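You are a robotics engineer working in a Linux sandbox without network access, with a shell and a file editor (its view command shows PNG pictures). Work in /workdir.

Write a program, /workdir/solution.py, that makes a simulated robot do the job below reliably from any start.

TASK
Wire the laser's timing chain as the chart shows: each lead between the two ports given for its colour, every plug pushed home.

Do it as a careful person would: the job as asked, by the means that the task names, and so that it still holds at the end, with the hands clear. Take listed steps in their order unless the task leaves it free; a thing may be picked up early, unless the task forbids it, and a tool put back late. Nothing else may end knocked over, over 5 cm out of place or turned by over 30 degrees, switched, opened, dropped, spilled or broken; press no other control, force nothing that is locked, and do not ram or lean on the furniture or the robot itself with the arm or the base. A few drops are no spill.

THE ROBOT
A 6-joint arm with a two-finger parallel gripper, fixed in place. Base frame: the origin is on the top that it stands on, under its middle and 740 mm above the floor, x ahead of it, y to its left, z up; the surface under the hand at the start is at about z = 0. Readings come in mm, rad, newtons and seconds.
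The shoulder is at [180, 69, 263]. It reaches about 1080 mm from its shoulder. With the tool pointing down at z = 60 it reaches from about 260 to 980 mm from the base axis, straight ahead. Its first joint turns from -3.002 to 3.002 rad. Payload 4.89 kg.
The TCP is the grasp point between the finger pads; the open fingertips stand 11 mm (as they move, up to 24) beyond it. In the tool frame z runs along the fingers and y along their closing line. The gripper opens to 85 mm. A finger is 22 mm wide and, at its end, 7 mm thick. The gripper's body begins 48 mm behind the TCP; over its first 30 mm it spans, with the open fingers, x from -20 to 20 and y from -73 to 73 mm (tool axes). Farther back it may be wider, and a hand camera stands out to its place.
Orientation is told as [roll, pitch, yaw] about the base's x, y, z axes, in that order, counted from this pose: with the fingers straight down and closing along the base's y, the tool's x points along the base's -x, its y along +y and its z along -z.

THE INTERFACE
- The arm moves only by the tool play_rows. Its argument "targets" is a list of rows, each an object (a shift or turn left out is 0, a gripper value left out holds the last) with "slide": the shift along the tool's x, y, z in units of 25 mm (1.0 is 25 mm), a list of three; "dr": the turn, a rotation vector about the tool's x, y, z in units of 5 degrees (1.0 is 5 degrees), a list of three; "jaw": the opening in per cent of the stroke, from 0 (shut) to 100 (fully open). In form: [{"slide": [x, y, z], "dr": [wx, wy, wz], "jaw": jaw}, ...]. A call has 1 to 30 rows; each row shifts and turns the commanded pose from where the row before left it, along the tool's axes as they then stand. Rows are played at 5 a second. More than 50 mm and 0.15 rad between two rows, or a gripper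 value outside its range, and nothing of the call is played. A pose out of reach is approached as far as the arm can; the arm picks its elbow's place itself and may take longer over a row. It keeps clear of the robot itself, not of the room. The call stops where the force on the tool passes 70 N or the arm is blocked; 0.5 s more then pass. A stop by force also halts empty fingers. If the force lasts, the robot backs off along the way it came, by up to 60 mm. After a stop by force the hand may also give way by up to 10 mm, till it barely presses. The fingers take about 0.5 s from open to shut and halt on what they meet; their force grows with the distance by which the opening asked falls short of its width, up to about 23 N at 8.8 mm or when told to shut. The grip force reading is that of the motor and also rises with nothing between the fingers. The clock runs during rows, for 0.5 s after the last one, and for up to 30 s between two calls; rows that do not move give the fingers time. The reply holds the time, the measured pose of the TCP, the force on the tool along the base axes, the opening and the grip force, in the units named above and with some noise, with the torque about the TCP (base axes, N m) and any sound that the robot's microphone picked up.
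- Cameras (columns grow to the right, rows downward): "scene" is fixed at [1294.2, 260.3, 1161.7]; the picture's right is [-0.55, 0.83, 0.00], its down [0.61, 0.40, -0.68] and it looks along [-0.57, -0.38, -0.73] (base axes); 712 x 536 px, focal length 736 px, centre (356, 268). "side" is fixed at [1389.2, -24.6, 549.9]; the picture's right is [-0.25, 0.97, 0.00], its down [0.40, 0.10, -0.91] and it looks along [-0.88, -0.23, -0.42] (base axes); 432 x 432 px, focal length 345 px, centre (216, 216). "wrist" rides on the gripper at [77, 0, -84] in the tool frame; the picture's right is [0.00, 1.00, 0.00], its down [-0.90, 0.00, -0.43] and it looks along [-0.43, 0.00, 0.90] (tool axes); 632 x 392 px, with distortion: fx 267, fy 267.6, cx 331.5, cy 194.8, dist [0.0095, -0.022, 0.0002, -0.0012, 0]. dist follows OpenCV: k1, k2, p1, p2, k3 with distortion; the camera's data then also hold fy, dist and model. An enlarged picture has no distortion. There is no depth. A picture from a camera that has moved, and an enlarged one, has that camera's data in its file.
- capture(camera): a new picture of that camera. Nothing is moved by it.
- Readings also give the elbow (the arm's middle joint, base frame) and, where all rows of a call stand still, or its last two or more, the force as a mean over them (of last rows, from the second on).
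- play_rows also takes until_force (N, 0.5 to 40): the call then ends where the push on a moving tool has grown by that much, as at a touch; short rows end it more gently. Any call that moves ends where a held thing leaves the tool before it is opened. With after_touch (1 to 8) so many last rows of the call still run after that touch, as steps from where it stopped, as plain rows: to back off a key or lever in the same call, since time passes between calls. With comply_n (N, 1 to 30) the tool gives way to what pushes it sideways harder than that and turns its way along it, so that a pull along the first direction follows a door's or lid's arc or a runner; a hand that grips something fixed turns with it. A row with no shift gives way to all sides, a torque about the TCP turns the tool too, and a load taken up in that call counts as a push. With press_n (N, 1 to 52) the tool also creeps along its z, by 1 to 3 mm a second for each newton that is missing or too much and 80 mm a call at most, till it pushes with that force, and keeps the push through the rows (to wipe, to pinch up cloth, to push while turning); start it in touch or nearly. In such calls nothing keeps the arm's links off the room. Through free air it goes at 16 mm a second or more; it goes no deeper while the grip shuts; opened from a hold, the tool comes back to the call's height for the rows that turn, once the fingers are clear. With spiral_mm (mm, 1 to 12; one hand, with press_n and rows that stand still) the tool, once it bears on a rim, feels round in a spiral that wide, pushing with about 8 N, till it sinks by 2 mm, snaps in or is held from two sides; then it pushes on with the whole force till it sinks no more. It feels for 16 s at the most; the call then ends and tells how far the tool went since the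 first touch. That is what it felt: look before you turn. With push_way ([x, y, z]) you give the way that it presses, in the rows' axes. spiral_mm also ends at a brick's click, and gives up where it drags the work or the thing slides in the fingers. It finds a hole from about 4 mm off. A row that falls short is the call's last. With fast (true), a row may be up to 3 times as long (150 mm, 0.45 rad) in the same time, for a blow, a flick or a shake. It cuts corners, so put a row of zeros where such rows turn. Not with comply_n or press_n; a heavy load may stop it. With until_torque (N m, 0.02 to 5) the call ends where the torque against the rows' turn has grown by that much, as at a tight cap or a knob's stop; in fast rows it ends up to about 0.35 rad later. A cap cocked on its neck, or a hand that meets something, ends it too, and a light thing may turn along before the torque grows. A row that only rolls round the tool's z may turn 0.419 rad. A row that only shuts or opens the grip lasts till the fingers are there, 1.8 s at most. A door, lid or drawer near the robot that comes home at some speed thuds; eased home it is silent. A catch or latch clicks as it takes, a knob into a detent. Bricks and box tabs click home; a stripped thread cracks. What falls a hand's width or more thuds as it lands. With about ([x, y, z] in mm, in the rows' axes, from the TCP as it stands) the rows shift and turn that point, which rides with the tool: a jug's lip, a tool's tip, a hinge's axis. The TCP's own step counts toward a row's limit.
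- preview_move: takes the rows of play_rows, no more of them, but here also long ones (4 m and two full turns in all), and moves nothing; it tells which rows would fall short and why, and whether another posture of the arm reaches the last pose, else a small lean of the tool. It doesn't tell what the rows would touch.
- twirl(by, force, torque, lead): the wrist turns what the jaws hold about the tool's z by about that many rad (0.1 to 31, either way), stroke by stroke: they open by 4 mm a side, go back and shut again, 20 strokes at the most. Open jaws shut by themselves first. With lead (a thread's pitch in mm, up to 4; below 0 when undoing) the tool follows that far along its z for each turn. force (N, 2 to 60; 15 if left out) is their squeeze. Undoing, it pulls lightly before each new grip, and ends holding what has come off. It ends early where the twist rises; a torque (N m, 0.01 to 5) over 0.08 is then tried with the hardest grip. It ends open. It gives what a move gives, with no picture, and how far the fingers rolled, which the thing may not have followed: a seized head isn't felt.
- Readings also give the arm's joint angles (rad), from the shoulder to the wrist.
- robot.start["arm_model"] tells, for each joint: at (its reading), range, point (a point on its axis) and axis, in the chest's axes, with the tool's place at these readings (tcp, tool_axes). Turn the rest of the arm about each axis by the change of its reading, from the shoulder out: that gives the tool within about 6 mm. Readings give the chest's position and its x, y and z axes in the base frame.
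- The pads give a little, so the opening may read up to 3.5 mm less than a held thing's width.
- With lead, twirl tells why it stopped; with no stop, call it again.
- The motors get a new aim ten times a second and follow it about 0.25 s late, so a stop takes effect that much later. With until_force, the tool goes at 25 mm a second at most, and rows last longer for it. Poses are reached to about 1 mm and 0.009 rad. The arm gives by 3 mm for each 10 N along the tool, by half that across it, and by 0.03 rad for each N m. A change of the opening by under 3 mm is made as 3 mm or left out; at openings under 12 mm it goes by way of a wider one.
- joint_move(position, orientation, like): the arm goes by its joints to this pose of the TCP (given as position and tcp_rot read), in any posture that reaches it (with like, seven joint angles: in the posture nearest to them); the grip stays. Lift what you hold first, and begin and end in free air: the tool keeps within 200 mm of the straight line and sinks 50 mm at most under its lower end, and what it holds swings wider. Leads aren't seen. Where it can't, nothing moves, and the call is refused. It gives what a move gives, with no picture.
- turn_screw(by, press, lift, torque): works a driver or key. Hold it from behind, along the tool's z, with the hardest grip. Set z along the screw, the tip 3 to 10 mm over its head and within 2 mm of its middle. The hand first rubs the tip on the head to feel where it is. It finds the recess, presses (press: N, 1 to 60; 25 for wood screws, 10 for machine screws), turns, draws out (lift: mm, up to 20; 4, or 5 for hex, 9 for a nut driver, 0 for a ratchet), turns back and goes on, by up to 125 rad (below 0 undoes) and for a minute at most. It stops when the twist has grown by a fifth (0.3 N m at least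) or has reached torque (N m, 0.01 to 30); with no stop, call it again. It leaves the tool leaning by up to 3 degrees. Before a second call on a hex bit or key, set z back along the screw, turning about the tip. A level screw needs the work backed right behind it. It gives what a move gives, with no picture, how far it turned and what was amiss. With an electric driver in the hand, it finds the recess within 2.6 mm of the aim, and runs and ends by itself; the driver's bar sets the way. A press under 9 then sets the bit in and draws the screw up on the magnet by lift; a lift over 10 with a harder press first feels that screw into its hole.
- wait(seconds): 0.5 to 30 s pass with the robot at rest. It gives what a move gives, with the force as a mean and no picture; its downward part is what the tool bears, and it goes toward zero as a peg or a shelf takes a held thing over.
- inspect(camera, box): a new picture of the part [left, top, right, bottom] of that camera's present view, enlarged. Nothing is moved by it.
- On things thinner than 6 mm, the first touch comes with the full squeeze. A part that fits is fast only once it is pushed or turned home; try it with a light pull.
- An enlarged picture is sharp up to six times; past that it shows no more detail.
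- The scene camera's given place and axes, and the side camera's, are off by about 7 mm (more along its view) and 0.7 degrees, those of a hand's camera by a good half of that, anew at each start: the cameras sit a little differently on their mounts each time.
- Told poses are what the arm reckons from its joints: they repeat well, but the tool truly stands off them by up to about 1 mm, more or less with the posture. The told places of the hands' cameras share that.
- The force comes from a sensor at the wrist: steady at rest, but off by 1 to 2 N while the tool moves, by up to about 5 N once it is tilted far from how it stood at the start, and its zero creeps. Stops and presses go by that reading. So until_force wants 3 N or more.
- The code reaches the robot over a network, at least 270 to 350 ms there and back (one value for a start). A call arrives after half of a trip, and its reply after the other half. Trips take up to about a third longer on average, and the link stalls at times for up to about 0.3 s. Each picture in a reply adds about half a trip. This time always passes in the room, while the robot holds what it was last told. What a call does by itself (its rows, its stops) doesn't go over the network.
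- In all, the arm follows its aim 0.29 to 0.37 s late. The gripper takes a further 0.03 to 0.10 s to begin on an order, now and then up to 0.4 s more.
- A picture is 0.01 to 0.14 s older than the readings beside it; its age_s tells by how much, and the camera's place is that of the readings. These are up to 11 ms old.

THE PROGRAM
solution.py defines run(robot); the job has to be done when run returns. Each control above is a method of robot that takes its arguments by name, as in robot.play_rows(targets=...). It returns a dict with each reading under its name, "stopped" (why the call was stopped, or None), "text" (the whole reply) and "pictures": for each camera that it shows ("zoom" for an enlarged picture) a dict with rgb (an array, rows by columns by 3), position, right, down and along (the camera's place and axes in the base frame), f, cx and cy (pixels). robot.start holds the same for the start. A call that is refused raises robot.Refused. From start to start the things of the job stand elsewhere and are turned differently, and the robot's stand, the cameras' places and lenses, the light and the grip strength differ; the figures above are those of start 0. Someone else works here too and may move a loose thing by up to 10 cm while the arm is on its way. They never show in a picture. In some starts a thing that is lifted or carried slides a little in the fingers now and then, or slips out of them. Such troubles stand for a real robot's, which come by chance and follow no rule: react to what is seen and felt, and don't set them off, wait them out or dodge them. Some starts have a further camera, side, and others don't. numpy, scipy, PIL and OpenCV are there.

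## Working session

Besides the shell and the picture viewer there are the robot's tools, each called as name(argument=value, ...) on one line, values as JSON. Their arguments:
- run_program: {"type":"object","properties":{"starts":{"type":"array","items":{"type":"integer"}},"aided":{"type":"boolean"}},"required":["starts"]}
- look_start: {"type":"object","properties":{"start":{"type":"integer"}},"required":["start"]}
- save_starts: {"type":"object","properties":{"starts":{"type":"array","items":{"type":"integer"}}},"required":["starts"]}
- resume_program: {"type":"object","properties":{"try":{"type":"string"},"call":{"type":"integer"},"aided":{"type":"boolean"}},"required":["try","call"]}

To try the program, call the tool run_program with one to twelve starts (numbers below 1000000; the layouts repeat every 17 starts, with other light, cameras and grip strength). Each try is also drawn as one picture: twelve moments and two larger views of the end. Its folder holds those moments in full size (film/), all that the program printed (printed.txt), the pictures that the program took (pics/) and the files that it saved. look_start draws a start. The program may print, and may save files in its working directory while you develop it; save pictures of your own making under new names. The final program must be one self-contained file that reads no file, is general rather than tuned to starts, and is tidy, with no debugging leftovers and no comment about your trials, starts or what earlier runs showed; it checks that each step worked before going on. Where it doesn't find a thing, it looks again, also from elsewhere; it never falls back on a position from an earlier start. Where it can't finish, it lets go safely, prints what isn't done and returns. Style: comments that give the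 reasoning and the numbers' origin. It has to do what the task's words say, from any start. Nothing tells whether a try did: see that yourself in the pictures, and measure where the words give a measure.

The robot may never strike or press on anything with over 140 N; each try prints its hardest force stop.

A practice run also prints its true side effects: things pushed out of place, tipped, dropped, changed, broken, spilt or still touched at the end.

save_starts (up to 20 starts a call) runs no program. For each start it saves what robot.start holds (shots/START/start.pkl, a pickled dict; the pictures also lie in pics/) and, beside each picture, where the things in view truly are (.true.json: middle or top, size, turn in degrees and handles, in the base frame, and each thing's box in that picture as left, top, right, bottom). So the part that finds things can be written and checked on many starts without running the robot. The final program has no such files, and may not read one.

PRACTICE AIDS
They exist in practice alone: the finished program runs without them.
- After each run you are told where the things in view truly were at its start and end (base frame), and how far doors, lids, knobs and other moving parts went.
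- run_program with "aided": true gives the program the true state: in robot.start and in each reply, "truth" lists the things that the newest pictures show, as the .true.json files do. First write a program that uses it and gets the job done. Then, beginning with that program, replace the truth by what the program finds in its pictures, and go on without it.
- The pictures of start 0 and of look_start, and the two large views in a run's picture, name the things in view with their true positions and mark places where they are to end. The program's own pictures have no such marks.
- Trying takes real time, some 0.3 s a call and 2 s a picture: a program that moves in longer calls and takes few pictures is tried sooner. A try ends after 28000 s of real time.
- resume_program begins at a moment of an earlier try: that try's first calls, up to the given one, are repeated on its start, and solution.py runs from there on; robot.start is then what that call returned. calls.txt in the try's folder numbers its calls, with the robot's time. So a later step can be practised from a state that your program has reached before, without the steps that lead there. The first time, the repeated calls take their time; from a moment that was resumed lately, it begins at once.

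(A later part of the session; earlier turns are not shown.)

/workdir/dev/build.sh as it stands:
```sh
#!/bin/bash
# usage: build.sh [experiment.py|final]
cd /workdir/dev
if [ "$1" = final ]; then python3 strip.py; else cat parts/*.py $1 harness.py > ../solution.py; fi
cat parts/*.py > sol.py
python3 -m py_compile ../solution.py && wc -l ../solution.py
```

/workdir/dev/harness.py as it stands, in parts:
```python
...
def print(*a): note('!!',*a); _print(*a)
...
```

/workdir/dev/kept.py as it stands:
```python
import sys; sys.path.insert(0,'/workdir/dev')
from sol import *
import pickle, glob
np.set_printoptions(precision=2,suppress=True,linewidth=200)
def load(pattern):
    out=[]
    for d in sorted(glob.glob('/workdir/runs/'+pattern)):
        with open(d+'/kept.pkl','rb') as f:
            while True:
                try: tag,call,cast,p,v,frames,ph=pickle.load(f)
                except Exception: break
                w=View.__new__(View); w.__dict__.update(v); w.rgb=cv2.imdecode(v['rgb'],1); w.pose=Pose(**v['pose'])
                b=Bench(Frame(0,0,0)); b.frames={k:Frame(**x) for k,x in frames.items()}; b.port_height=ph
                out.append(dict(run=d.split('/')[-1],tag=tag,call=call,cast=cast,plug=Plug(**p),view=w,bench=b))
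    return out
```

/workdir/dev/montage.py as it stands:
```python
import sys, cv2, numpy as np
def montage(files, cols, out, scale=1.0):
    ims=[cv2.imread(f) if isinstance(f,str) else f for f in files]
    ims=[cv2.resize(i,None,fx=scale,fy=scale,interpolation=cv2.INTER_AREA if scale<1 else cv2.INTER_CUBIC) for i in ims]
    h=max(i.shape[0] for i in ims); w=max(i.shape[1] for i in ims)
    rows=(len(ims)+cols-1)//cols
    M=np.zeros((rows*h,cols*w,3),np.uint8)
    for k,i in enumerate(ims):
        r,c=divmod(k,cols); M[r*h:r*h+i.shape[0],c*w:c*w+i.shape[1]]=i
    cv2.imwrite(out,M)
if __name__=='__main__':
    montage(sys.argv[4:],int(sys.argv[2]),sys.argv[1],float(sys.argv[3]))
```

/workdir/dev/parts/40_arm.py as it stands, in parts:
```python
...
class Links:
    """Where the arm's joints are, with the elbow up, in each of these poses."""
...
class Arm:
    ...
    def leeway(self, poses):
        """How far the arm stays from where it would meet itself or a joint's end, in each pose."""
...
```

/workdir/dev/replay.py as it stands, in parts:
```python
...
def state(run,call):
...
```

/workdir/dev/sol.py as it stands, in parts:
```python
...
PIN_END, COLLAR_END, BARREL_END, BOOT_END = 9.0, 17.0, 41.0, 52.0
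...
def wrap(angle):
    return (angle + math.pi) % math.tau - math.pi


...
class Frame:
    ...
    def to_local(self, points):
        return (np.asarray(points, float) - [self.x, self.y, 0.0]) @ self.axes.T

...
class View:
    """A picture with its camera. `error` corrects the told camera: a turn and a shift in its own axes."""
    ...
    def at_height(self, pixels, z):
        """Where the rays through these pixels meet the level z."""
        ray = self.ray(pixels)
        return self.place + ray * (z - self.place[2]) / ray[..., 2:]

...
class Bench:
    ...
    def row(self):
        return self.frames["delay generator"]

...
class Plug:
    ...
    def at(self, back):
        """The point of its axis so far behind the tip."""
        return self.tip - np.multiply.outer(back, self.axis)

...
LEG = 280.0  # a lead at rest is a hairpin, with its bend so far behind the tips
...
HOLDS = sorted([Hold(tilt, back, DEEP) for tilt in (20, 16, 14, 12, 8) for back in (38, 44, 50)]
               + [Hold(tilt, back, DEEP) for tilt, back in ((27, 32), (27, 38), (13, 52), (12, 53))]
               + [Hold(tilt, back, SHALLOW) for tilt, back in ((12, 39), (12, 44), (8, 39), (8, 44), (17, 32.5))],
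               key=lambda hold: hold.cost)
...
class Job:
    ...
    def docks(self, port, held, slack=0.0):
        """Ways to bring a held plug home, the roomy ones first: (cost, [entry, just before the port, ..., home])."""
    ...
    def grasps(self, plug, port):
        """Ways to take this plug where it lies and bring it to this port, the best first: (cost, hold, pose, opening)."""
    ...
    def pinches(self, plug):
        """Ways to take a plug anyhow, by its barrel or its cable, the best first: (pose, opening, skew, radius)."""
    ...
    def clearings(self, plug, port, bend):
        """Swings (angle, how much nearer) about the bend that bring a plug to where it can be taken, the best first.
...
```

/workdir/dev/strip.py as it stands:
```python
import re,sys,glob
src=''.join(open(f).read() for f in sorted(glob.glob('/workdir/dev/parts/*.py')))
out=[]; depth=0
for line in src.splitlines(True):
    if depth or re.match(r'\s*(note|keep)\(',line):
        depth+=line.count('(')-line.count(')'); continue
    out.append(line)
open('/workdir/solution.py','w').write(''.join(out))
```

```bash
cd /workdir/runs/037_start2013; python3 - <<'E'
import json,glob,numpy as np
out=[]
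for f in sorted(glob.glob('pics/*.json'), key=lambda s:int(s.split('/')[1].split('_')[0])):
    d=json.load(open(f))
    p=d.get('position')
    n=int(f.split('/')[1].split('_')[0])
    if 200<n<900 and p[0]<330 and p[2]<200: out.append("%d %s"%(n, np.round(p).astype(int).tolist()))
print(' | '.join(out))
E
```

```text
255 [212, -150, 66] | 273 [215, -141, 110] | 358 [287, 26, 160] | 360 [306, -20, 158] | 405 [324, 29, 139] | 420 [232, -137, 101] | 438 [230, -144, 104] | 450 [230, -149, 103] | 461 [228, -148, 102] | 470 [228, -150, 99] | 489 [230, -149, 100] | 504 [232, -158, 107] | 521 [330, -270, 186] | 553 [226, -138, 96] | 571 [223, -140, 93] | 586 [222, -144, 93] | 600 [220, -146, 93] | 611 [218, -146, 85] | 620 [213, -142, 80] | 630 [211, -143, 80] | 690 [226, -137, 94] | 707 [224, -141, 94] | 722 [224, -148, 95] | 736 [223, -148, 97] | 749 [222, -146, 91] | 761 [223, -149, 93] | 774 [220, -147, 93] | 792 [329, -271, 188] | 822 [228, -137, 96] | 836 [224, -139, 95] | 850 [224, -139, 94] | 865 [224, -139, 98] | 879 [223, -138, 92] | 893 [225, -139, 94]
```

```bash
cd /workdir/runs/037_start2013; python3 - <<'E'
import cv2,numpy as np
ims=[]
for n in (33,255,273,420,438,470,553,611,690):
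    im=cv2.imread('pics/%03d_zoom.png'%n); im=cv2.resize(im,(560,347)); cv2.putText(im,str(n),(5,20),0,0.7,(0,255,255),2); ims.append(im)
cv2.imwrite('/workdir/dev/m1.png',np.vstack([np.hstack(ims[i:i+3]) for i in (0,3,6)]))
E
sed -n 250,276p calls.txt | tr '\n' ';'
```

```text
250 467.0 s preview_move;251 468.2 s play_rows;252 470.8 s play_rows;253 472.2 s play_rows;254 473.4 s play_rows;255 473.8 s preview_move;256 488.3 s play_rows;257 488.6 s inspect;258 490.8 s play_rows;259 492.2 s wait;260 493.7 s play_rows;261 495.3 s play_rows;262 496.9 s play_rows;263 498.5 s play_rows;264 500.1 s play_rows;265 501.7 s play_rows;266 503.3 s play_rows;267 504.9 s play_rows;268 506.5 s play_rows;269 508.1 s play_rows;270 509.6 s play_rows;271 511.2 s play_rows;272 512.4 s play_rows;273 514.2 s play_rows;274 516.4 s play_rows;275 516.8 s inspect;276 521.3 s play_rows;
```

View /workdir/dev/m1.png

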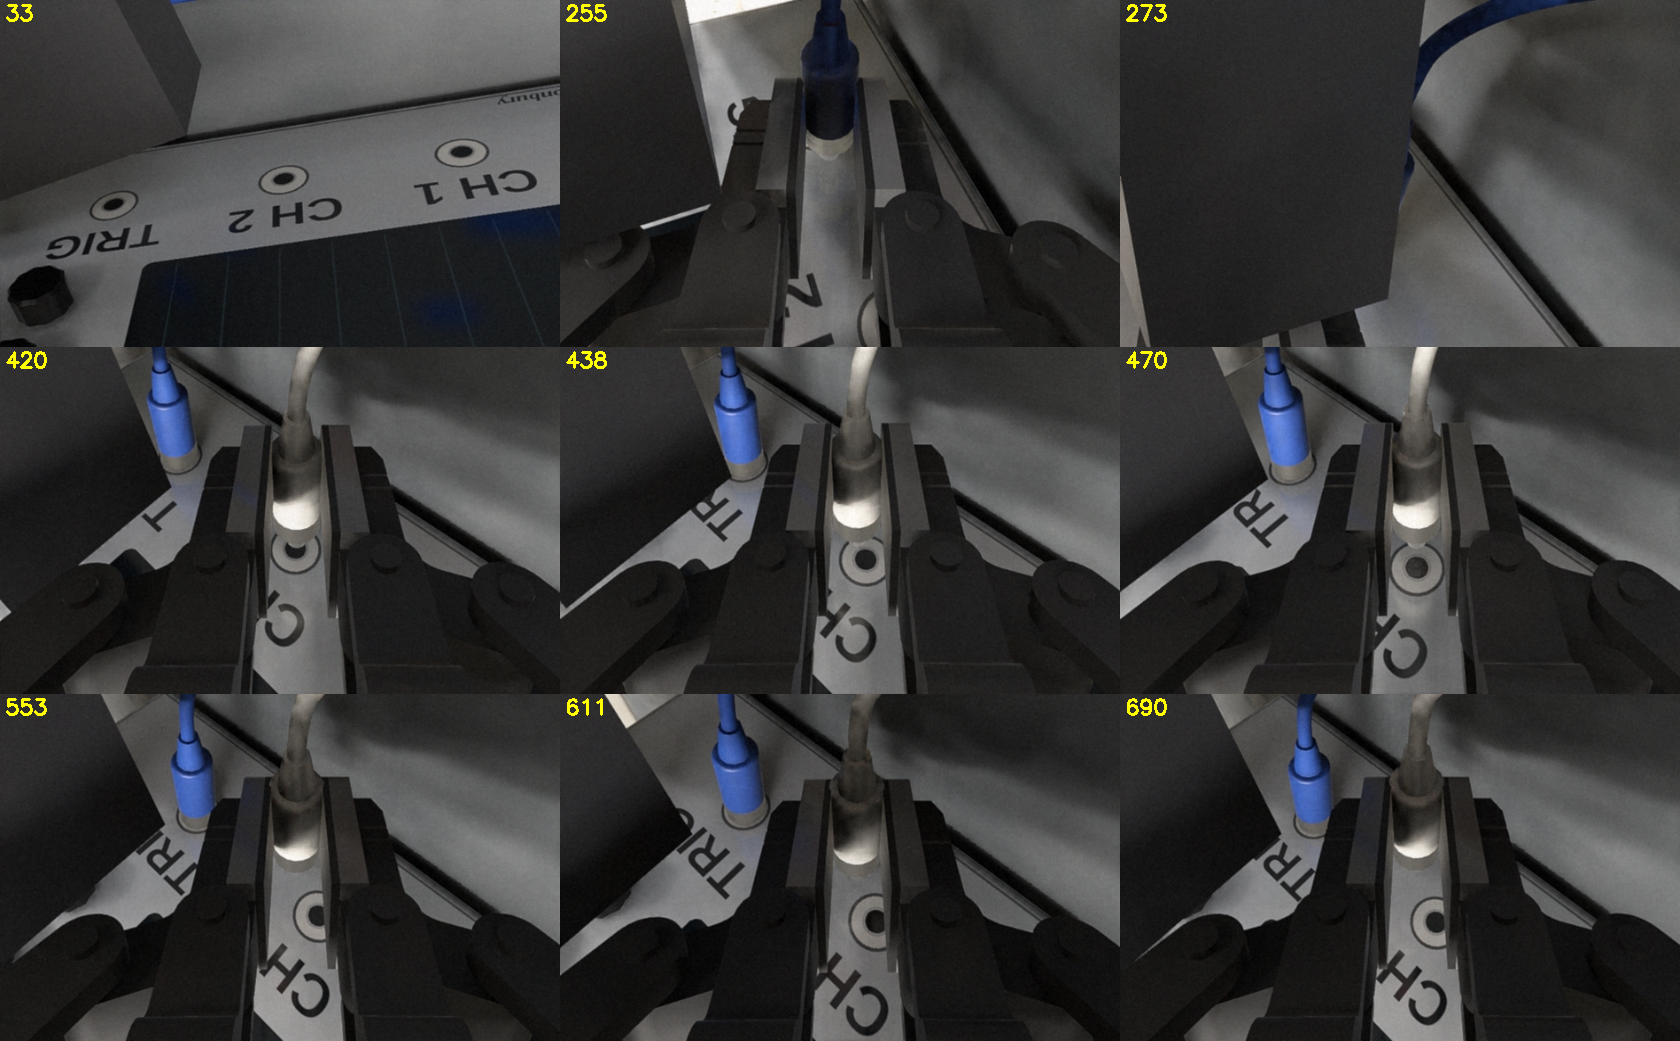

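```bash
cd /workdir/dev; cat > t47.py <<'E'
import json,cv2,numpy as np,sys
from sol import *
np.set_printoptions(precision=1,suppress=True,linewidth=200)
d='../runs/037_start2013/pics/'
def V(n):
    p=json.load(open(d+'%03d_zoom.json'%n)); p['rgb']=cv2.imread(d+'%03d_zoom.png'%n)[...,::-1].copy(); return View(p)
for n,px in ((33,[(283,179),(113,205),(461,152)]),(420,[(296,203)]),(438,[(305,213)]),(470,[(297,220)]),(553,[(316,222)]),(611,[(315,227)]),(690,[(316,228)])):
    v=V(n); s=v.rgb.shape[1]/560
    print(n,[v.at_height(np.array(p)*s,40.) for p in px])
E
python3 t47.py; sed -n 415,445p ../runs/037_start2013/calls.txt | tr '\n' ';'; ls ../runs/037_start2013/film
```

```text
33 [array([ 150.6, -270.2,   40. ]), array([  94.4, -259. ,   40. ]), array([ 206.7, -281.4,   40. ])]
420 [array([ 150.4, -277.3,   40. ])]
438 [array([ 152.5, -280.2,   40. ])]
470 [array([ 152.4, -280.7,   40. ])]
553 [array([ 156.5, -293.3,   40. ])]
611 [array([ 156.9, -293.7,   40. ])]
690 [array([ 157.9, -292.2,   40. ])]
415 782.7 s wait;416 784.3 s play_rows;417 785.9 s play_rows;418 787.5 s play_rows;419 789.0 s play_rows;420 790.2 s play_rows;421 791.4 s play_rows;422 791.8 s inspect;423 793.6 s play_rows;424 794.9 s wait;425 796.5 s play_rows;426 798.1 s play_rows;427 799.7 s play_rows;428 801.3 s play_rows;429 802.9 s play_rows;430 804.5 s play_rows;431 806.1 s play_rows;432 807.7 s play_rows;433 809.2 s play_rows;434 810.8 s play_rows;435 812.4 s play_rows;436 814.0 s play_rows;437 815.6 s play_rows;438 816.8 s play_rows;439 818.0 s play_rows;440 818.4 s inspect;441 820.2 s play_rows;442 821.5 s wait;443 823.1 s play_rows;444 824.7 s play_rows;445 826.3 s play_rows;00_0s.png
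01_83s.png
02_182s.png
03_391s.png
04_761s.png
05_1065s.png
06_1644s.png
07_2254s.png
08_2929s.png
09_3419s.png
10_3990s.png
11_4512s.png
```

```bash
cd /workdir/dev; ./build.sh empty.py
```

```text
1949 ../solution.py
```

run_program(starts=[2013,2010,3016,3033,3013,3030], aided=true)

```text
start 2013: the program ran to its end; ended at 1076 s after 558 calls; force stops 0; side effects: none; picture: runs/038_start2013/film.png
truly, at the start (base frame, mm): green lead middle [838.0, -11.0, 3.0]; green plug middle [681.0, 18.0, 7.0], turned -82.0 degrees; green plug middle [679.0, -25.0, 7.0], turned 77.0 degrees; white lead middle [245.0, -24.0, 3.0]; white plug middle [386.0, 59.0, 7.0], turned -79.0 degrees; white plug middle [396.0, 17.0, 7.0], turned 107.0 degrees; red lead middle [622.0, -248.0, 3.0]; red plug middle [468.0, -211.0, 7.0], turned 78.0 degrees; red plug middle [459.0, -253.0, 7.0], turned 34.0 degrees; orange lead middle [317.0, -2.0, 4.0]; orange plug middle [471.0, -51.0, 6.0], turned -113.0 degrees; orange plug middle [449.0, -89.0, 7.0], turned -112.0 degrees; yellow lead middle [815.0, -228.0, 3.0]; yellow plug middle [658.0, -193.0, 7.0], turned -53.0 degrees; yellow plug middle [656.0, -246.0, 7.0], turned 114.0 degrees; blue lead middle [236.0, -205.0, 3.0]
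truly, at the end (base frame, mm): green lead middle [456.0, -153.0, 19.0]; green plug middle [370.0, -288.0, 40.0], turned -180.0 degrees; green plug middle [545.0, -288.0, 40.0], turned 22.0 degrees; white lead middle [297.0, -196.0, 16.0]; white plug middle [155.0, -258.0, 40.0], turned -12.0 degrees; white plug middle [455.0, -288.0, 40.0], turned 5.0 degrees; red lead middle [782.0, -239.0, 11.0]; red plug middle [815.0, -288.0, 40.0], turned 21.0 degrees; red plug middle [635.0, -288.0, 40.0], turned 1.0 degrees; orange lead middle [251.0, -181.0, 17.0]; orange plug middle [209.0, -269.0, 40.0], turned -11.0 degrees; orange plug middle [310.0, -288.0, 40.0], turned 115.0 degrees; yellow lead middle [742.0, -205.0, 14.0]; yellow plug middle [755.0, -288.0, 40.0], turned 175.0 degrees; yellow plug middle [590.0, -288.0, 40.0], turned 7.0 degrees; blue lead middle [307.0, -202.0, 15.0]
blue lead to TRIG: the port can't be reached with the plug held so
All twelve plugs are home.
real 912 s, cpu 90 s

start 2010: the program ran to its end; ended at 993 s after 526 calls; force stops 0; side effects: none; picture: runs/038_start2010/film.png
truly, at the start (base frame, mm): green lead middle [505.0, -556.0, 3.0]; green plug middle [432.0, -413.0, 7.0], turned -135.0 degrees; green plug middle [397.0, -438.0, 7.0], turned 24.0 degrees; white lead middle [198.0, -111.0, 3.0]; white plug middle [288.0, -243.0, 7.0], turned 36.0 degrees; white plug middle [250.0, -262.0, 7.0], turned -162.0 degrees; red lead middle [297.0, -598.0, 3.0]; red plug middle [241.0, -444.0, 6.0], turned 26.0 degrees; red plug middle [205.0, -471.0, 6.0], turned 26.0 degrees; orange lead middle [111.0, -240.0, 3.0]; orange plug middle [232.0, -345.0, 7.0], turned 50.0 degrees; orange plug middle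 [199.0, -374.0, 7.0], turned -148.0 degrees; yellow lead middle [325.0, -775.0, 3.0]; yellow plug middle [309.0, -615.0, 7.0], turned 7.0 degrees; yellow plug middle [266.0, -626.0, 7.0], turned -133.0 degrees; blue lead middle [-44.0, -316.0, 3.0]
truly, at the end (base frame, mm): green lead middle [230.0, -518.0, 22.0]; green plug middle [57.0, -466.0, 40.0], turned 124.0 degrees; green plug middle [182.0, -589.0, 40.0], turned 52.0 degrees; white lead middle [53.0, -326.0, 30.0]; white plug middle [-94.0, -314.0, 40.0], turned -45.0 degrees; white plug middle [118.0, -526.0, 40.0], turned 135.0 degrees; red lead middle [392.0, -686.0, 19.0]; red plug middle [245.0, -653.0, 39.0], turned 124.0 degrees; red plug middle [373.0, -780.0, 40.0], turned 131.0 degrees; orange lead middle [78.0, -275.0, 16.0]; orange plug middle [-55.0, -352.0, 39.0], turned -41.0 degrees; orange plug middle [15.0, -423.0, 39.0], turned -32.0 degrees; yellow lead middle [329.0, -713.0, 9.0]; yellow plug middle [330.0, -737.0, 40.0], turned -42.0 degrees; yellow plug middle [213.0, -621.0, 40.0], turned 134.0 degrees; blue lead middle [50.0, -371.0, 23.0]
yellow lead to B: the fingers came down on something
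All twelve plugs are home.
real 849 s, cpu 100 s

start 3016: the program ran to its end; ended at 1209 s after 605 calls; force stops 0; side effects: none; picture: runs/038_start3016/film.png
truly, at the start (base frame, mm): green lead middle [838.0, -11.0, 3.0]; green plug middle [681.0, 18.0, 7.0], turned -82.0 degrees; green plug middle [679.0, -25.0, 7.0], turned 77.0 degrees; white lead middle [245.0, -24.0, 3.0]; white plug middle [386.0, 59.0, 7.0], turned -79.0 degrees; white plug middle [396.0, 17.0, 7.0], turned 107.0 degrees; red lead middle [622.0, -248.0, 3.0]; red plug middle [468.0, -211.0, 7.0], turned 78.0 degrees; red plug middle [459.0, -253.0, 7.0], turned 34.0 degrees; orange lead middle [317.0, -2.0, 4.0]; orange plug middle [471.0, -51.0, 6.0], turned -113.0 degrees; orange plug middle [449.0, -89.0, 7.0], turned -112.0 degrees; yellow lead middle [815.0, -228.0, 3.0]; yellow plug middle [658.0, -193.0, 7.0], turned -53.0 degrees; yellow plug middle [656.0, -246.0, 7.0], turned 114.0 degrees; blue lead middle [236.0, -205.0, 3.0]
truly, at the end (base frame, mm): green lead middle [469.0, -151.0, 20.0]; green plug middle [370.0, -288.0, 40.0], turned -179.0 degrees; green plug middle [545.0, -288.0, 40.0], turned 172.0 degrees; white lead middle [285.0, -176.0, 17.0]; white plug middle [155.0, -257.0, 40.0], turned -12.0 degrees; white plug middle [455.0, -288.0, 40.0], turned 172.0 degrees; red lead middle [780.0, -238.0, 12.0]; red plug middle [815.0, -288.0, 40.0], turned 9.0 degrees; red plug middle [635.0, -288.0, 40.0], turned 0.0 degrees; orange lead middle [247.0, -172.0, 17.0]; orange plug middle [209.0, -268.0, 40.0], turned -16.0 degrees; orange plug middle [310.0, -288.0, 40.0], turned 9.0 degrees; yellow lead middle [742.0, -204.0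, 14.0]; yellow plug middle [755.0, -288.0, 40.0], turned 176.0 degrees; yellow plug middle [590.0, -288.0, 40.0], turned 5.0 degrees; blue lead middle [307.0, -190.0, 15.0]
blue lead to TRIG: the plug doesn't go into the port
white lead to CH 2: the lead is caught
orange lead to MONITOR: the fingers came down on something
orange lead to CH 1: the plug is not where it was seen
All twelve plugs are home.
real 1016 s, cpu 101 s

start 3033: the program ran to its end; ended at 1010 s after 521 calls; force stops 0; side effects: none; picture: runs/038_start3033/film.png
truly, at the start (base frame, mm): green lead middle [838.0, -11.0, 3.0]; green plug middle [681.0, 18.0, 7.0], turned -82.0 degrees; green plug middle [679.0, -25.0, 7.0], turned 77.0 degrees; white lead middle [245.0, -24.0, 3.0]; white plug middle [386.0, 59.0, 7.0], turned -79.0 degrees; white plug middle [396.0, 17.0, 7.0], turned 107.0 degrees; red lead middle [622.0, -248.0, 3.0]; red plug middle [468.0, -211.0, 7.0], turned 78.0 degrees; red plug middle [459.0, -253.0, 7.0], turned 34.0 degrees; orange lead middle [317.0, -2.0, 4.0]; orange plug middle [471.0, -51.0, 6.0], turned -113.0 degrees; orange plug middle [449.0, -89.0, 7.0], turned -112.0 degrees; yellow lead middle [815.0, -228.0, 3.0]; yellow plug middle [658.0, -193.0, 7.0], turned -53.0 degrees; yellow plug middle [656.0, -246.0, 7.0], turned 114.0 degrees; blue lead middle [236.0, -205.0, 3.0]
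truly, at the end (base frame, mm): green lead middle [456.0, -153.0, 19.0]; green plug middle [370.0, -288.0, 40.0], turned -180.0 degrees; green plug middle [545.0, -288.0, 40.0], turned 44.0 degrees; white lead middle [298.0, -185.0, 20.0]; white plug middle [156.0, -258.0, 40.0], turned -13.0 degrees; white plug middle [455.0, -288.0, 40.0], turned 121.0 degrees; red lead middle [783.0, -239.0, 11.0]; red plug middle [815.0, -288.0, 40.0], turned 5.0 degrees; red plug middle [635.0, -288.0, 40.0], turned 0.0 degrees; orange lead middle [216.0, -167.0, 14.0]; orange plug middle [209.0, -269.0, 40.0], turned -16.0 degrees; orange plug middle [310.0, -288.0, 40.0], turned 167.0 degrees; yellow lead middle [740.0, -201.0, 14.0]; yellow plug middle [755.0, -288.0, 40.0], turned 179.0 degrees; yellow plug middle [590.0, -288.0, 40.0], turned 4.0 degrees; blue lead middle [277.0, -202.0, 17.0]
All twelve plugs are home.
real 898 s, cpu 84 s

start 3013: the program ran to its end; ended at 1195 s after 640 calls; force stops 0; side effects: none; picture: runs/038_start3013/film.png
truly, at the start (base frame, mm): green lead middle [505.0, -556.0, 3.0]; green plug middle [432.0, -414.0, 7.0], turned -135.0 degrees; green plug middle [397.0, -438.0, 7.0], turned 24.0 degrees; white lead middle [198.0, -111.0, 3.0]; white plug middle [288.0, -243.0, 7.0], turned 36.0 degrees; white plug middle [250.0, -262.0, 7.0], turned -162.0 degrees; red lead middle [297.0, -598.0, 3.0]; red plug middle [241.0, -444.0, 6.0], turned 26.0 degrees; red plug middle [205.0, -471.0, 6.0], turned 26.0 degrees; orange lead middle [111.0, -240.0, 3.0]; orange plug middle [232.0, -345.0, 7.0], turned 50.0 degrees; orange plug middle [199.0, -374.0, 7.0], turned -148.0 degrees; yellow lead middle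 [325.0, -775.0, 3.0]; yellow plug middle [309.0, -615.0, 7.0], turned 7.0 degrees; yellow plug middle [266.0, -626.0, 7.0], turned -133.0 degrees; blue lead middle [-45.0, -316.0, 3.0]
truly, at the end (base frame, mm): green lead middle [188.0, -399.0, 18.0]; green plug middle [58.0, -465.0, 41.0], turned -62.0 degrees; green plug middle [182.0, -589.0, 40.0], turned 115.0 degrees; white lead middle [107.0, -340.0, 23.0]; white plug middle [-94.0, -314.0, 40.0], turned -45.0 degrees; white plug middle [118.0, -525.0, 40.0], turned 138.0 degrees; red lead middle [407.0, -697.0, 16.0]; red plug middle [373.0, -780.0, 40.0], turned 125.0 degrees; red plug middle [245.0, -653.0, 40.0], turned 129.0 degrees; orange lead middle [50.0, -266.0, 17.0]; orange plug middle [15.0, -423.0, 40.0], turned -40.0 degrees; orange plug middle [-55.0, -353.0, 41.0], turned -54.0 degrees; yellow lead middle [338.0, -716.0, 10.0]; yellow plug middle [330.0, -738.0, 40.0], turned -38.0 degrees; yellow plug middle [214.0, -621.0, 40.0], turned -43.0 degrees; blue lead middle [190.0, -365.0, 22.0]
blue lead to TRIG: the port can't be reached with the plug held so
blue lead to TRIG: neither the plug nor its cable can be reached
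blue lead to TRIG: neither the plug nor its cable can be reached
blue lead to TRIG: neither the plug nor its cable can be reached
blue lead to TRIG: neither the plug nor its cable can be reached
blue lead to TRIG: neither the plug nor its cable can be reached
blue lead to TRIG: neither the plug nor its cable can be reached
blue lead to TRIG: neither the plug nor its cable can be reached
orange lead to CH 1: the lead is caught
orange lead to CH 1: the fingers came down on something
orange lead to CH 1: the lead is caught
Not done: no plug is home in TRIG.
real 1047 s, cpu 138 s

start 3030: the program ran to its end; ended at 1101 s after 583 calls; force stops 0; side effects: none; picture: runs/038_start3030/film.png
truly, at the start (base frame, mm): green lead middle [505.0, -556.0, 3.0]; green plug middle [432.0, -414.0, 7.0], turned -135.0 degrees; green plug middle [397.0, -438.0, 7.0], turned 24.0 degrees; white lead middle [198.0, -111.0, 3.0]; white plug middle [288.0, -243.0, 7.0], turned 36.0 degrees; white plug middle [250.0, -262.0, 7.0], turned -162.0 degrees; red lead middle [297.0, -598.0, 3.0]; red plug middle [241.0, -444.0, 6.0], turned 26.0 degrees; red plug middle [205.0, -471.0, 6.0], turned 26.0 degrees; orange lead middle [111.0, -240.0, 3.0]; orange plug middle [232.0, -345.0, 7.0], turned 50.0 degrees; orange plug middle [199.0, -374.0, 7.0], turned -148.0 degrees; yellow lead middle [325.0, -775.0, 3.0]; yellow plug middle [309.0, -615.0, 7.0], turned 7.0 degrees; yellow plug middle [266.0, -626.0, 7.0], turned -133.0 degrees; blue lead middle [-45.0, -316.0, 3.0]
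truly, at the end (base frame, mm): green lead middle [215.0, -432.0, 20.0]; green plug middle [58.0, -465.0, 41.0], turned 143.0 degrees; green plug middle [181.0, -589.0, 40.0], turned 125.0 degrees; white lead middle [109.0, -322.0, 18.0]; white plug middle [118.0, -526.0, 40.0], turned -31.0 degrees; white plug middle [-94.0, -314.0, 40.0], turned -45.0 degrees; red lead middle [409.0, -695.0, 17.0]; red plug middle [372.0, -780.0, 41.0], turned 147.0 degrees; red plug middle [245.0, -653.0, 40.0], turned 132.0 degrees; orange lead middle [85.0, -280.0, 19.0]; orange plug middle [-55.0, -352.0, 40.0], turned -45.0 degrees; orange plug middle [15.0, -423.0, 40.0], turned -42.0 degrees; yellow lead middle [339.0, -712.0, 10.0]; yellow plug middle [330.0, -738.0, 40.0], turned -40.0 degrees; yellow plug middle [213.0, -621.0, 40.0], turned -44.0 degrees; blue lead middle [52.0, -373.0, 25.0]
blue lead to D: the lead is caught
blue lead to D: the fingers came down on something
white lead to E: the hand can't get there
All twelve plugs are home.
real 925 s, cpu 112 s
```

```bash
cd /workdir/dev; cat n.sh; ./n.sh 038_start3013 | cut -c1-200 | head -120
```

```text
#!/bin/bash
grep -v -e "  ports" -e "  push True" -e "  held" -e "  sits" -e "  measured" /workdir/runs/$1/notes.txt | cut -c1-190 | awk '{ if ($2=="hold") {printf " | %s %s %s %s %s", $3,$4,$5,$6,$7} else printf "\n%s", $0 }' | sed -e 's/Hold(tilt=//' -e 's/back=//' -e 's/sink=//'; echo

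[27] survey [ 0.15 -0.27 -0.03] [ 2.5 -2.8 -5.2] 39.5 31 0.2 []
[37] costs {'TRIG': 15.5, 'CH 2': 6.0, 'MONITOR': 1.0, 'CH 1': 3.0} {'CH 2': {'TRIG'}, 'CH 1': {'CH 2', 'TRIG'}}
[39] == yellow Q-SWITCH [110.  86.] -117 0.97 {'orange', 'red'} | 20, 38, 5.5) 7 0
[56]   start [ 0.2  3.2 -0.5] [ 0.  3. -0.] 0.0 [5. 5.] None False
[75] == yellow B [88. 49.] -120 0.97  | 8, 39, 2.4) 14 17
[94]   start [-0.1  3.2 -0.8] [ 0.1  3.  -0.2] 0.0 [5. 5.] None False
[112] == red A [-38. 108.] -93 0.98  | 20, 38, 5.5) 0 0
[123]   start [0.1 2.5 0.2] [0.3 3.  0.1] 0.0 [5. 5.] None False
[141] == red LAMP [ -8. 148.] -99 0.98  | 20, 38, 5.5) 0 0
[152]   start [0.4 1.9 0. ] [-0.1  3.   0.1] 0.0 [5. 5.] None False
[171] == blue D [-201.   91.] 114 0.97 
[180]   laying [-203.   91.   27.] to [-245.  157.   29.] 18 1 skew 0 r 6.5 set()
[190] == green C [ 48. 275.] -99 0.98  | 20, 38, 5.5) 0 0
[206]   start [0.2 2.6 0.1] [0.1 3.  0.3] 0.0 [5. 5.] None False
[236] == green GATE [ 20. 442.] -147 0.98  | 20, 38, 5.5) 0 0
[248]   start [ 0.2  2.5 -0.1] [0.1 3.  0.1] 0.0 [5. 5.] None False
[267] == blue D [-218.  131.] 114 0.97  | 8, 39, 2.4) 14 17
[286]   start [-0.7  3.   0.1] [ 0.1  3.  -0.1] 0.0 [5. 5.] None False
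[307] == blue TRIG [-226.  154.] -159 0.85  | 16, 44, 5.5) -7 0
[320] !! blue lead to TRIG: the port can't be reached with the plug held so
[327] == blue TRIG [-225.  153.] -162 0.91 
[334] !! blue lead to TRIG: neither the plug nor its cable can be reached
[341] == blue TRIG [-225.  153.] -162 0.92 
[341] !! blue lead to TRIG: neither the plug nor its cable can be reached
[345] == blue TRIG [-225.  152.] -162 0.92 
[345] !! blue lead to TRIG: neither the plug nor its cable can be reached
[349] == blue TRIG [-225.  153.] -162 0.92 
[349] !! blue lead to TRIG: neither the plug nor its cable can be reached
[353] == blue TRIG [-225.  153.] -162 0.92 
[353] !! blue lead to TRIG: neither the plug nor its cable can be reached
[357] == blue TRIG [-225.  152.] -162 0.92 
[357] !! blue lead to TRIG: neither the plug nor its cable can be reached
[361] == blue TRIG [-225.  152.] -162 0.92 
[361] !! blue lead to TRIG: neither the plug nor its cable can be reached
[365] == white E [-186.  297.] 72 0.89  | 8, 44, 2.4) 0 -9
[379]   start [-0.1  2.2 -0.1] [0.1 3.  0.3] 0.0 [5. 5.] None False
[397] == white CH 2 [-96. 369.] 108 0.82  | 20, 38, 5.5) 0 0
[409]   start [1.2 2.8 0.3] [0.9 3.  0. ] 0.0 [5. 5.] None False
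[426] == orange MONITOR [-141.  226.] 90 0.92 
[432]   laying [-143.  226.   25.] to [-151.  303.   27.] 18 1 skew 0 r 6.5 set()
[441] == orange MONITOR [-148.  303.] 105 0.88  | 16, 38, 5.5) 0 0
[456]   start [0.7 2.8 0.4] [ 0.5  3.  -0.1] 0.0 [5. 5.] None False
[502] == orange CH 1 [-157.  119.] 51 0.76 {'white'}
[503]   laying [-159.  120.   30.] to [-157.  288.   32.] 40 1 skew 25 r 6.5 {'white'}
[509] !! orange lead to CH 1: the lead is caught
[514] == orange CH 1 [-141.  223.] 114 0.77 {'white', 'red', 'blue'}
[515]   laying [-248.  181.   27.] to [-263.  221.   29.] 18 1 skew 0 r 2.0 {'white', 'red', 'blue'}
[517] !! orange lead to CH 1: the fingers came down on something
[526] == orange CH 1 [-131.  213.] 111 0.79 {'white', 'red', 'blue', 'green'}
[526]   laying [-134.  213.   27.] to [-162.  284.   29.] 18 1 skew -25 r 6.5 {'white', 'red', 'blue', 'green'}
[534] !! orange lead to CH 1: the lead is caught
[539] == orange CH 1 [-149.  272.] 126 0.81 {'white', 'blue'} | 27, 32, 5.5) 0 0
[555]   start [0.4 2.7 0.3] [0.6 3.  0.1] 0.0 [5. 5.] None False
[640] !! Not done: no plug is home in TRIG.
[640] !! real 1047 s, cpu 138 s
```

View /workdir/runs/038_start3013/film.png

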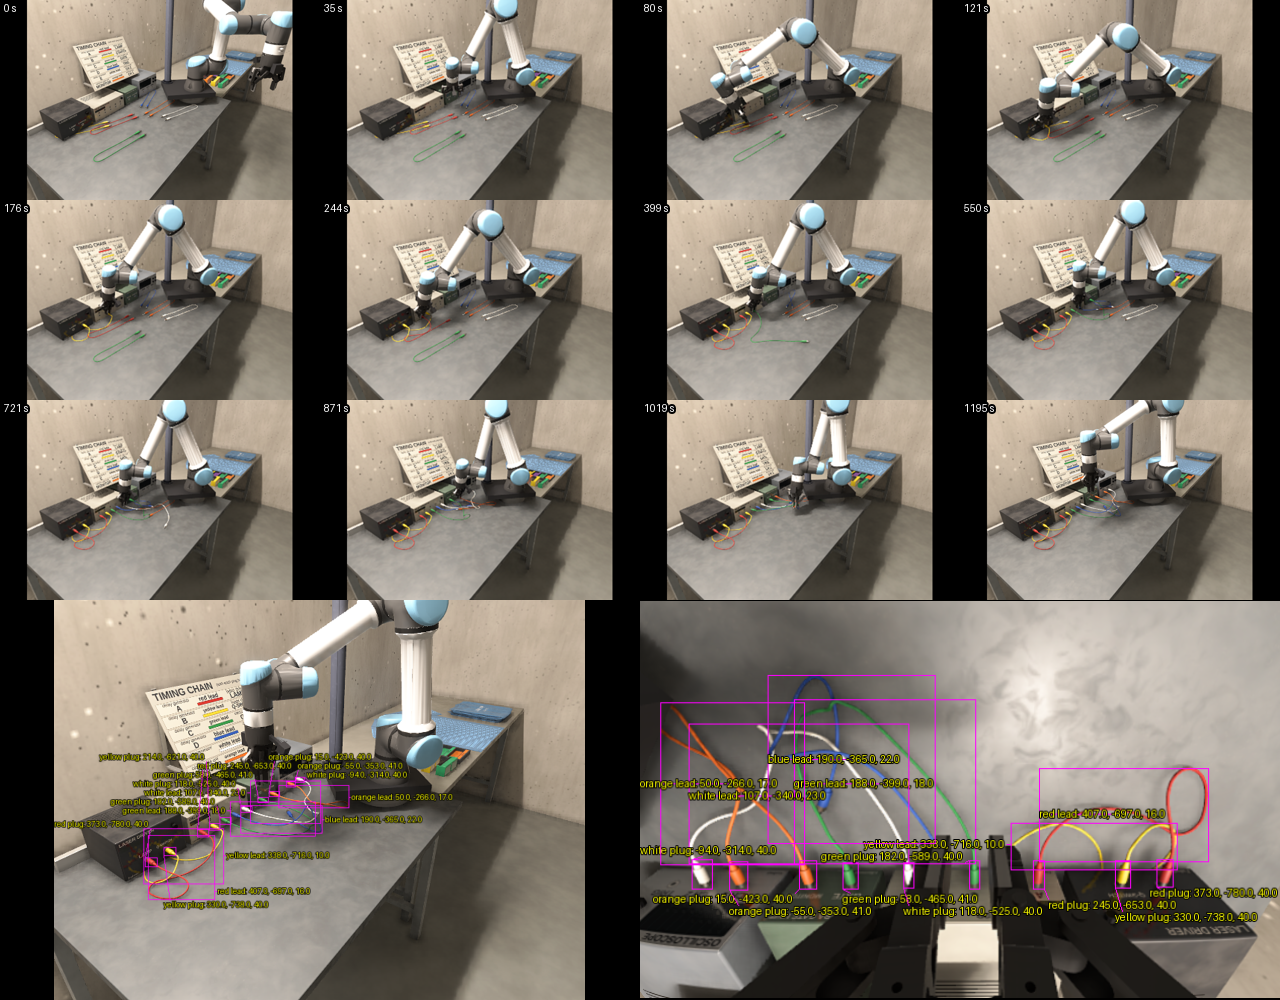

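```bash
cd /workdir/dev; cat replay.py; cat t43.py; cat downs.py; cat logs.py; sed -n '/^\[307\]/,/^\[341\]/p' ../runs/038_start3013/notes.txt | cut -c1-200; python3 logs.py 038_start3013 305 342
```

```text
"""offline job state at a call of a run"""
from kept import *
import sol, logs
sol.note=lambda *a: print(*a); sol.keep=lambda *a: None
class Fake:
    class Refused(Exception): pass
    def preview_move(self,**k): return {}
def state(run,call):
    L=logs.read(run); R=Fake(); R.start=L[0][2]
    arm=Arm(R); arm.reading=next(rep for n,kw,rep in L[call::-1] if isinstance(rep,dict) and 'position' in rep)
    ks=[k for k in load(run) if k['tag']=='down' and k['call']<=call]
    arm.bench=ks[-1]['bench']; job=Job(arm,arm.bench); job.cast=ks[-1]['cast']; job.plan_order(); arm.bench.filled=set(ks[-1]['view'].filled)
    for k in ks[-6:]:
        v=k['view']; v.leads=mark_leads(v,job.cast,{COLOURS[p] for p in v.filled}); job.views.insert(0,v)
    v=job.views[0]; job.recent=[v]
    found=[p for p in find_plugs(v,job.bench,job.cast) if job.is_loose(p)]
    for plug in found:
        plug.cable=trace_cable(plug,v,job.cast); plug.under=lying_across(plug,[plug.at(COLLAR_END+2),plug.at(BOOT_END)]+[p for p,_ in plug.cable])
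    job.loose=found
    return job
def first_state(run):
    L=logs.read(run); R=Fake(); R.start=L[0][2]; arm=Arm(R)
    ks=[k for k in load(run) if k['tag']=='down'][:4]
    arm.bench=ks[0]['bench']; job=Job(arm,arm.bench); job.cast=ks[0]['cast']
    arm.travel=lambda *a,**k: True; R.inspect=lambda **k: {'pictures':{'zoom':None}}
    V=sol.View
    for k in ks:
        sol.View=lambda *a: k['view']; job.look_down(UP)
    sol.View=V; n=sol.note; sol.note=lambda *a: None; job.plan_order(); sol.note=n
    return job
from replay import *
from montage import montage
ims=[]
for call in (422,433):
    job=state('035_start58',call); row=job.bench.row
    plug=max((p for p in job.loose if p.colour=='white'),key=lambda p:p.score); print(call,row.to_local(plug.middle).round(),len(plug.cable),[tuple(row.to_local(p)[:2].round().astype(int).tolist()) for p,_ in plug.cable])
    for pose,op,skew,r in itertools.islice(job.pinches(plug),6): 
        pl=min(plug.cable,key=lambda c:math.dist(c[0][:2],pose.to_base(CORNER)[:2]-5*0)); print('  ',row.to_local(pose.place).round(),round(op),skew,r,round(math.degrees(pose.tilt)),round(job.crowding(pose,op,*pl,r),3))
    v=plug.view; im=v.rgb[...,::-1].copy()
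    for p,_ in plug.cable: cv2.circle(im,tuple(v.project(p).round().astype(int)),1,(255,0,255),-1)
    ims.append(im)
montage(ims,2,'m1.png')
"""downs.py run a b [cols scale]: the pictures from above between these calls, with findings"""
from kept import *
from montage import montage
run,a,b=sys.argv[1],int(sys.argv[2]),int(sys.argv[3]); cols=int(sys.argv[4]) if len(sys.argv)>4 else 3; sc=float(sys.argv[5]) if len(sys.argv)>5 else 0.9
ims=[]
for k in load(run):
    if k['tag']=='down' and a<=k['call']<=b:
        v=k['view']; im=v.rgb[...,::-1].copy(); k['bench'].filled=v.filled
        for p in find_plugs(v,k['bench'],k['cast']):
            q=v.project(p.at(np.array([0,29.]))).round().astype(int); cv2.line(im,tuple(q[0]),tuple(q[1]),(255,0,255),1); cv2.putText(im,f'{p.colour[0]}{p.score:.2f}',tuple(q[0]),0,0.5,(0,255,255),1)
        im=cv2.resize(im,None,fx=sc,fy=sc,interpolation=cv2.INTER_AREA); cv2.putText(im,str(k['call']),(4,16),0,0.5,(255,0,255),1); ims.append(im)
montage(ims[:12],cols,'/workdir/dev/m1.png'); print(len(ims))
import pickle, cv2, numpy as np, sys
def read(d,pics=True):
    out=[]
    with open(f'/workdir/runs/{d}/log.pkl','rb') as f:
        while True:
            try: n,kw,rep=pickle.load(f)
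            except Exception: break
            if pics and isinstance(rep,dict):
                for p in rep['pictures'].values(): p['rgb']=cv2.imdecode(p['rgb'],1)
            out.append((n,kw,rep))
    return out
if __name__=='__main__':
    L=read(sys.argv[1],False); a=int(sys.argv[2]); b=int(sys.argv[3]) if len(sys.argv)>3 else len(L)
    for i,(n,kw,rep) in list(enumerate(L))[a:b]:
        if isinstance(rep,str): print(i,n,'REFUSED',rep); continue
        if n=='preview_move': print(i,'preview',len(kw['targets']),rep['text'][:260]); continue
        if 'position' in rep: print(i,n,len(kw.get('targets',[])),{k:v for k,v in kw.items() if k!='targets'},'t',rep['clock'],rep['position'],rep['tcp_rot'],'F',rep['ft_force'],'w',rep['grip_width'],(rep['stopped'] or '')[:60],{k:v for k,v in rep.items() if k not in ('position','tcp_rot','ft_force','ft_torque','grip_width','gripper_force','clock','joint angles','elbow','chest position','chest axes','text','pictures','stopped','truth','mean force','arm_model') and 'joints allow' not in k})
        else: print(i,n,kw)
[307] == blue TRIG [-226.  154.] -159 0.85 
[313]   measured [ 117.5 -331.8    7.8] -2.8 2 [0.91 1.   1.   1.   0.77 0.86 0.93]
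[315]   hold Hold(tilt=16, back=44, sink=5.5) -7 0
[320] !! blue lead to TRIG: the port can't be reached with the plug held so
[327] == blue TRIG [-225.  153.] -162 0.91 
[332]   measured [ 118.  -333.5    9.9] -1.3 2 [0.91 1.   1.   0.96 0.65 0.93 0.93]
[334] !! blue lead to TRIG: neither the plug nor its cable can be reached
[341] == blue TRIG [-225.  153.] -162 0.92 
305 preview 7 would fall short: row 7 (row 7: the arm would meet the robot's body; short by 30.0 mm and 0.122 rad; no clear posture reaches the last pose from here; it does with the tool turned by [-0.07, 0.244, 0.017] rad about the base axes)
306 play_rows 12 {} t 572.2 [98.0, -345.6, 229.5] [0.002, 0.075, -0.784] F [-0.9, 0.6, -0.3] w 19.5  {}
307 inspect {'camera': 'wrist', 'box': [150, 0, 512, 225]}
308 preview 10 every row is in reach
309 play_rows 15 {} t 577.4 [160.1, -362.8, 86.9] [0.002, -0.286, 1.148] F [-2.2, 0.6, -0.7] w 19.5  {}
310 inspect {'camera': 'wrist', 'box': [307, 115, 502, 236]}
311 preview 2 every row is in reach
312 play_rows 2 {} t 579.7 [113.7, -342.0, 87.4] [-0.005, -0.278, 1.032] F [-1.6, 0.7, -0.9] w 19.5  {}
313 inspect {'camera': 'wrist', 'box': [227, 115, 423, 237]}
314 preview 3 every row is in reach
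315 preview 30 every row is in reach
316 preview 2 every row is in reach
317 play_rows 1 {} t 584.3 [112.3, -341.0, 68.7] [0.005, -0.223, 1.04] F [-1.1, 0.7, -0.3] w 22.5  {}
318 play_rows 1 {'until_force': 6.0} t 586.9 [114.0, -340.4, 28.7] [-0.002, -0.229, 1.044] F [-1.2, 0.5, -0.6] w 22.5  {}
319 play_rows 1 {} t 588.2 [114.0, -340.4, 28.6] [0.002, -0.238, 1.042] F [-1.3, 0.3, -0.7] w 12.8  {}
320 play_rows 1 {} t 589.4 [113.7, -341.3, 32.7] [0.002, -0.238, 1.042] F [-1.0, 0.5, -0.8] w 12.8  {}
321 play_rows 1 {} t 593.4 [113.7, -341.3, 32.7] [0.002, -0.238, 1.042] F [-0.8, 0.4, -0.7] w 18.9  {}
322 preview 3 every row is in reach
323 play_rows 6 {} t 595.9 [105.9, -354.0, 93.9] [0.002, -0.236, 1.042] F [-0.6, 0.8, -1.5] w 18.9  {}
324 preview 16 would fall short: row 5, 6, 7, 8, 9, 10, 11, 12, 13, 14, 15, 16 (row 5: the arm would meet the robot's body; short by 9.0 mm and 0.192 rad; another posture of the arm reaches the last pose)
325 preview 17 every row is in reach
326 play_rows 25 {} t 602.7 [95.3, -394.1, 229.1] [0.0, 0.071, -1.827] F [-0.2, 0.7, -0.9] w 18.9  {}
327 inspect {'camera': 'wrist', 'box': [150, 0, 512, 225]}
328 play_rows 22 {} t 609.1 [158.4, -365.7, 87.4] [-0.002, -0.283, 1.103] F [-1.2, 0.5, -0.6] w 18.9  {}
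329 inspect {'camera': 'wrist', 'box': [306, 115, 502, 236]}
330 preview 2 every row is in reach
331 play_rows 2 {} t 611.4 [113.8, -343.4, 87.0] [-0.002, -0.279, 1.1] F [-1.2, 0.3, -1.0] w 18.9  {}
332 inspect {'camera': 'wrist', 'box': [228, 116, 424, 237]}
333 preview 3 every row is in reach
334 preview 3 every row is in reach
335 play_rows 1 {} t 620.7 [113.8, -343.4, 87.0] [0.0, -0.278, 1.1] F [-1.2, 0.2, -1.0] w 18.9  {}
336 preview 3 every row is in reach
337 play_rows 6 {} t 623.3 [106.5, -357.4, 148.4] [0.0, -0.278, 1.1] F [-1.7, 0.4, -0.8] w 18.9  {}
338 preview 16 would fall short: row 5, 6, 7, 8, 9, 10, 11, 12, 13, 14, 15, 16 (row 5: the arm would meet the robot's body; short by 6.0 mm and 0.192 rad; another posture of the arm reaches the last pose)
339 preview 17 every row is in reach
340 play_rows 25 {} t 630.2 [89.3, -410.4, 229.3] [-0.001, 0.079, -1.836] F [-0.6, 0.6, -0.6] w 18.9  {}
341 inspect {'camera': 'wrist', 'box': [150, 0, 512, 225]}
```

```bash
cd /workdir/dev; cat > t48.py <<'E'
from replay import *
import time
np.set_printoptions(precision=1,suppress=True,linewidth=200)
job=state('038_start3013',320); arm=job.arm; row=job.bench.row
print(arm.now, arm.leeway([arm.now]), Links(arm,[arm.now]).twist, arm.twist_limit)
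plug=[p for p in job.loose if p.colour=='blue'][0]
for hold in HOLDS:
    d=list(job.docks('TRIG',hold.plug('blue'),0)); d5=list(job.docks('TRIG',hold.plug('blue'),5))
    if d5: print(hold,[round(c,1) for c,_ in d[:4]],[round(c,1) for c,_ in d5[:4]])
print('cramped',job.cramped)
print([ (round(c,1),h,round(math.degrees(p.heading-plug.heading)),round(math.degrees(p.roll))) for c,h,p,o in itertools.islice(job.grasps(plug,'TRIG'),8)])
job=state('038_start3013',341); arm=job.arm
plug=[p for p in job.loose if p.colour=='blue'][0]; print(row.to_local(plug.middle),len(plug.cable),[tuple(row.to_local(p)[:2].round().astype(int).tolist()) for p,_ in plug.cable])
ps=list(itertools.islice(job.pinches(plug),20)); print(len(ps))
for pose,op,skew,r in ps: print(row.to_local(pose.place).round(),round(math.degrees(wrap(pose.heading-row.inward))),skew,r,round(math.degrees(pose.tilt)),Links(arm,[pose]).twist)
end, direction = plug.cable[-1] if plug.cable else (plug.at(BOOT_END), plug.axis)
bend = end - direction * (LEG - BOOT_END - 10 * len(plug.cable)); print('bend',row.to_local(bend))
print(job.clearings(plug,'TRIG',bend))
E
python3 t48.py; python3 downs.py 038_start3013 300 345 2 1.3
```

```text
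costs {'TRIG': 15.5, 'CH 2': 6.0, 'MONITOR': 1.0, 'CH 1': 3.0} {'CH 2': {'TRIG'}, 'CH 1': {'TRIG', 'CH 2'}}
Pose(place=array([ 113.7, -341.3,   32.7]), heading=np.float64(1.0424715195464835), tilt=np.float64(0.2380004582282239), roll=np.float64(0.0019436228022042812)) [10.5] [-2.9] 3.0194234149601136
Hold(tilt=20, back=38, sink=5.5) [15.5, 15.5, 17.0, 17.0] [15.5, 15.5, 15.0, 15.5]
Hold(tilt=20, back=44, sink=5.5) [] [17.0, 17.0, 16.0, 17.5]
Hold(tilt=16, back=44, sink=5.5) [9.5, 9.5, 13.0, 13.5] [9.5, 9.5, 13.0, 13.5]
Hold(tilt=20, back=50, sink=5.5) [] [17.5, 17.5]
Hold(tilt=16, back=50, sink=5.5) [15.0, 15.0, 14.0, 15.5] [15.0, 15.0, 14.0, 15.5]
Hold(tilt=14, back=50, sink=5.5) [9.0, 9.0, 9.5, 9.5] [9.0, 9.0, 9.5, 9.5]
Hold(tilt=12, back=50, sink=5.5) [] [7.0, 7.5, 9.0, 9.0]
Hold(tilt=13, back=52, sink=5.5) [9.0, 9.0, 8.0, 9.5] [9.0, 9.0, 8.0, 9.5]
Hold(tilt=12, back=53, sink=5.5) [9.0, 9.0, 7.5, 8.0] [9.0, 9.0, 7.5, 8.0]
cramped set()
[(1.8, Hold(tilt=16, back=44, sink=5.5), 0, 0), (2.9, Hold(tilt=16, back=44, sink=5.5), -7, 0), (4.1, Hold(tilt=16, back=44, sink=5.5), -14, 0), (1.2, Hold(tilt=20, back=38, sink=5.5), -7, 0)]
costs {'TRIG': 15.5, 'CH 2': 6.0, 'MONITOR': 1.0, 'CH 1': 3.0} {'CH 2': {'TRIG'}, 'CH 1': {'TRIG', 'CH 2'}}
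[-225.2  152.2    6.5] 17 [(-215, 121), (-212, 111), (-209, 102), (-206, 92), (-204, 83), (-202, 73), (-201, 63), (-201, 53), (-202, 43), (-204, 33), (-209, 24), (-215, 16), (-221, 9), (-228, 1), (-235, -6), (-243, -12), (-249, -20)]
20
[-225.  150.   28.] -162 0 6.5 0 [-2.9]
[-225.  150.   28.] 18 0 6.5 0 [0.2]
[-224.  150.   27.] -162 0 6.5 15 [-3.]
[-224.  150.   30.] -162 0 6.5 15 [-3.]
[-209.  102.   25.] -162 0 2.0 0 [-2.9]
[-209.  102.   25.] 18 0 2.0 0 [0.2]
[-225.  150.   28.] 173 -25 6.5 0 [-2.5]
[-225.  151.   30.] 18 0 6.5 15 [0.3]
[-206.   92.   25.] 15 0 2.0 0 [0.2]
[-225.  150.   28.] -7 -25 6.5 0 [0.7]
[-212.  112.   27.] 18 0 2.0 15 [0.2]
[-209.  102.   27.] 18 0 2.0 15 [0.2]
[-214.  118.   27.] 18 0 2.0 30 [0.3]
[-204.   83.   25.] 12 0 2.0 0 [0.3]
[-209.  102.   25.] -137 25 2.0 0 [2.9]
[-209.  102.   25.] 173 -25 2.0 0 [-2.5]
[-224.  150.   30.] -137 25 6.5 15 [3.]
[-206.   93.   27.] 15 0 2.0 15 [0.3]
[-225.  151.   30.] -7 -25 6.5 15 [0.8]
[-211.  109.   27.] 18 0 2.0 30 [0.3]
bend [-282.5  -67.2    6.5]
[(0.3141592653589793, np.int64(0))]
4
```

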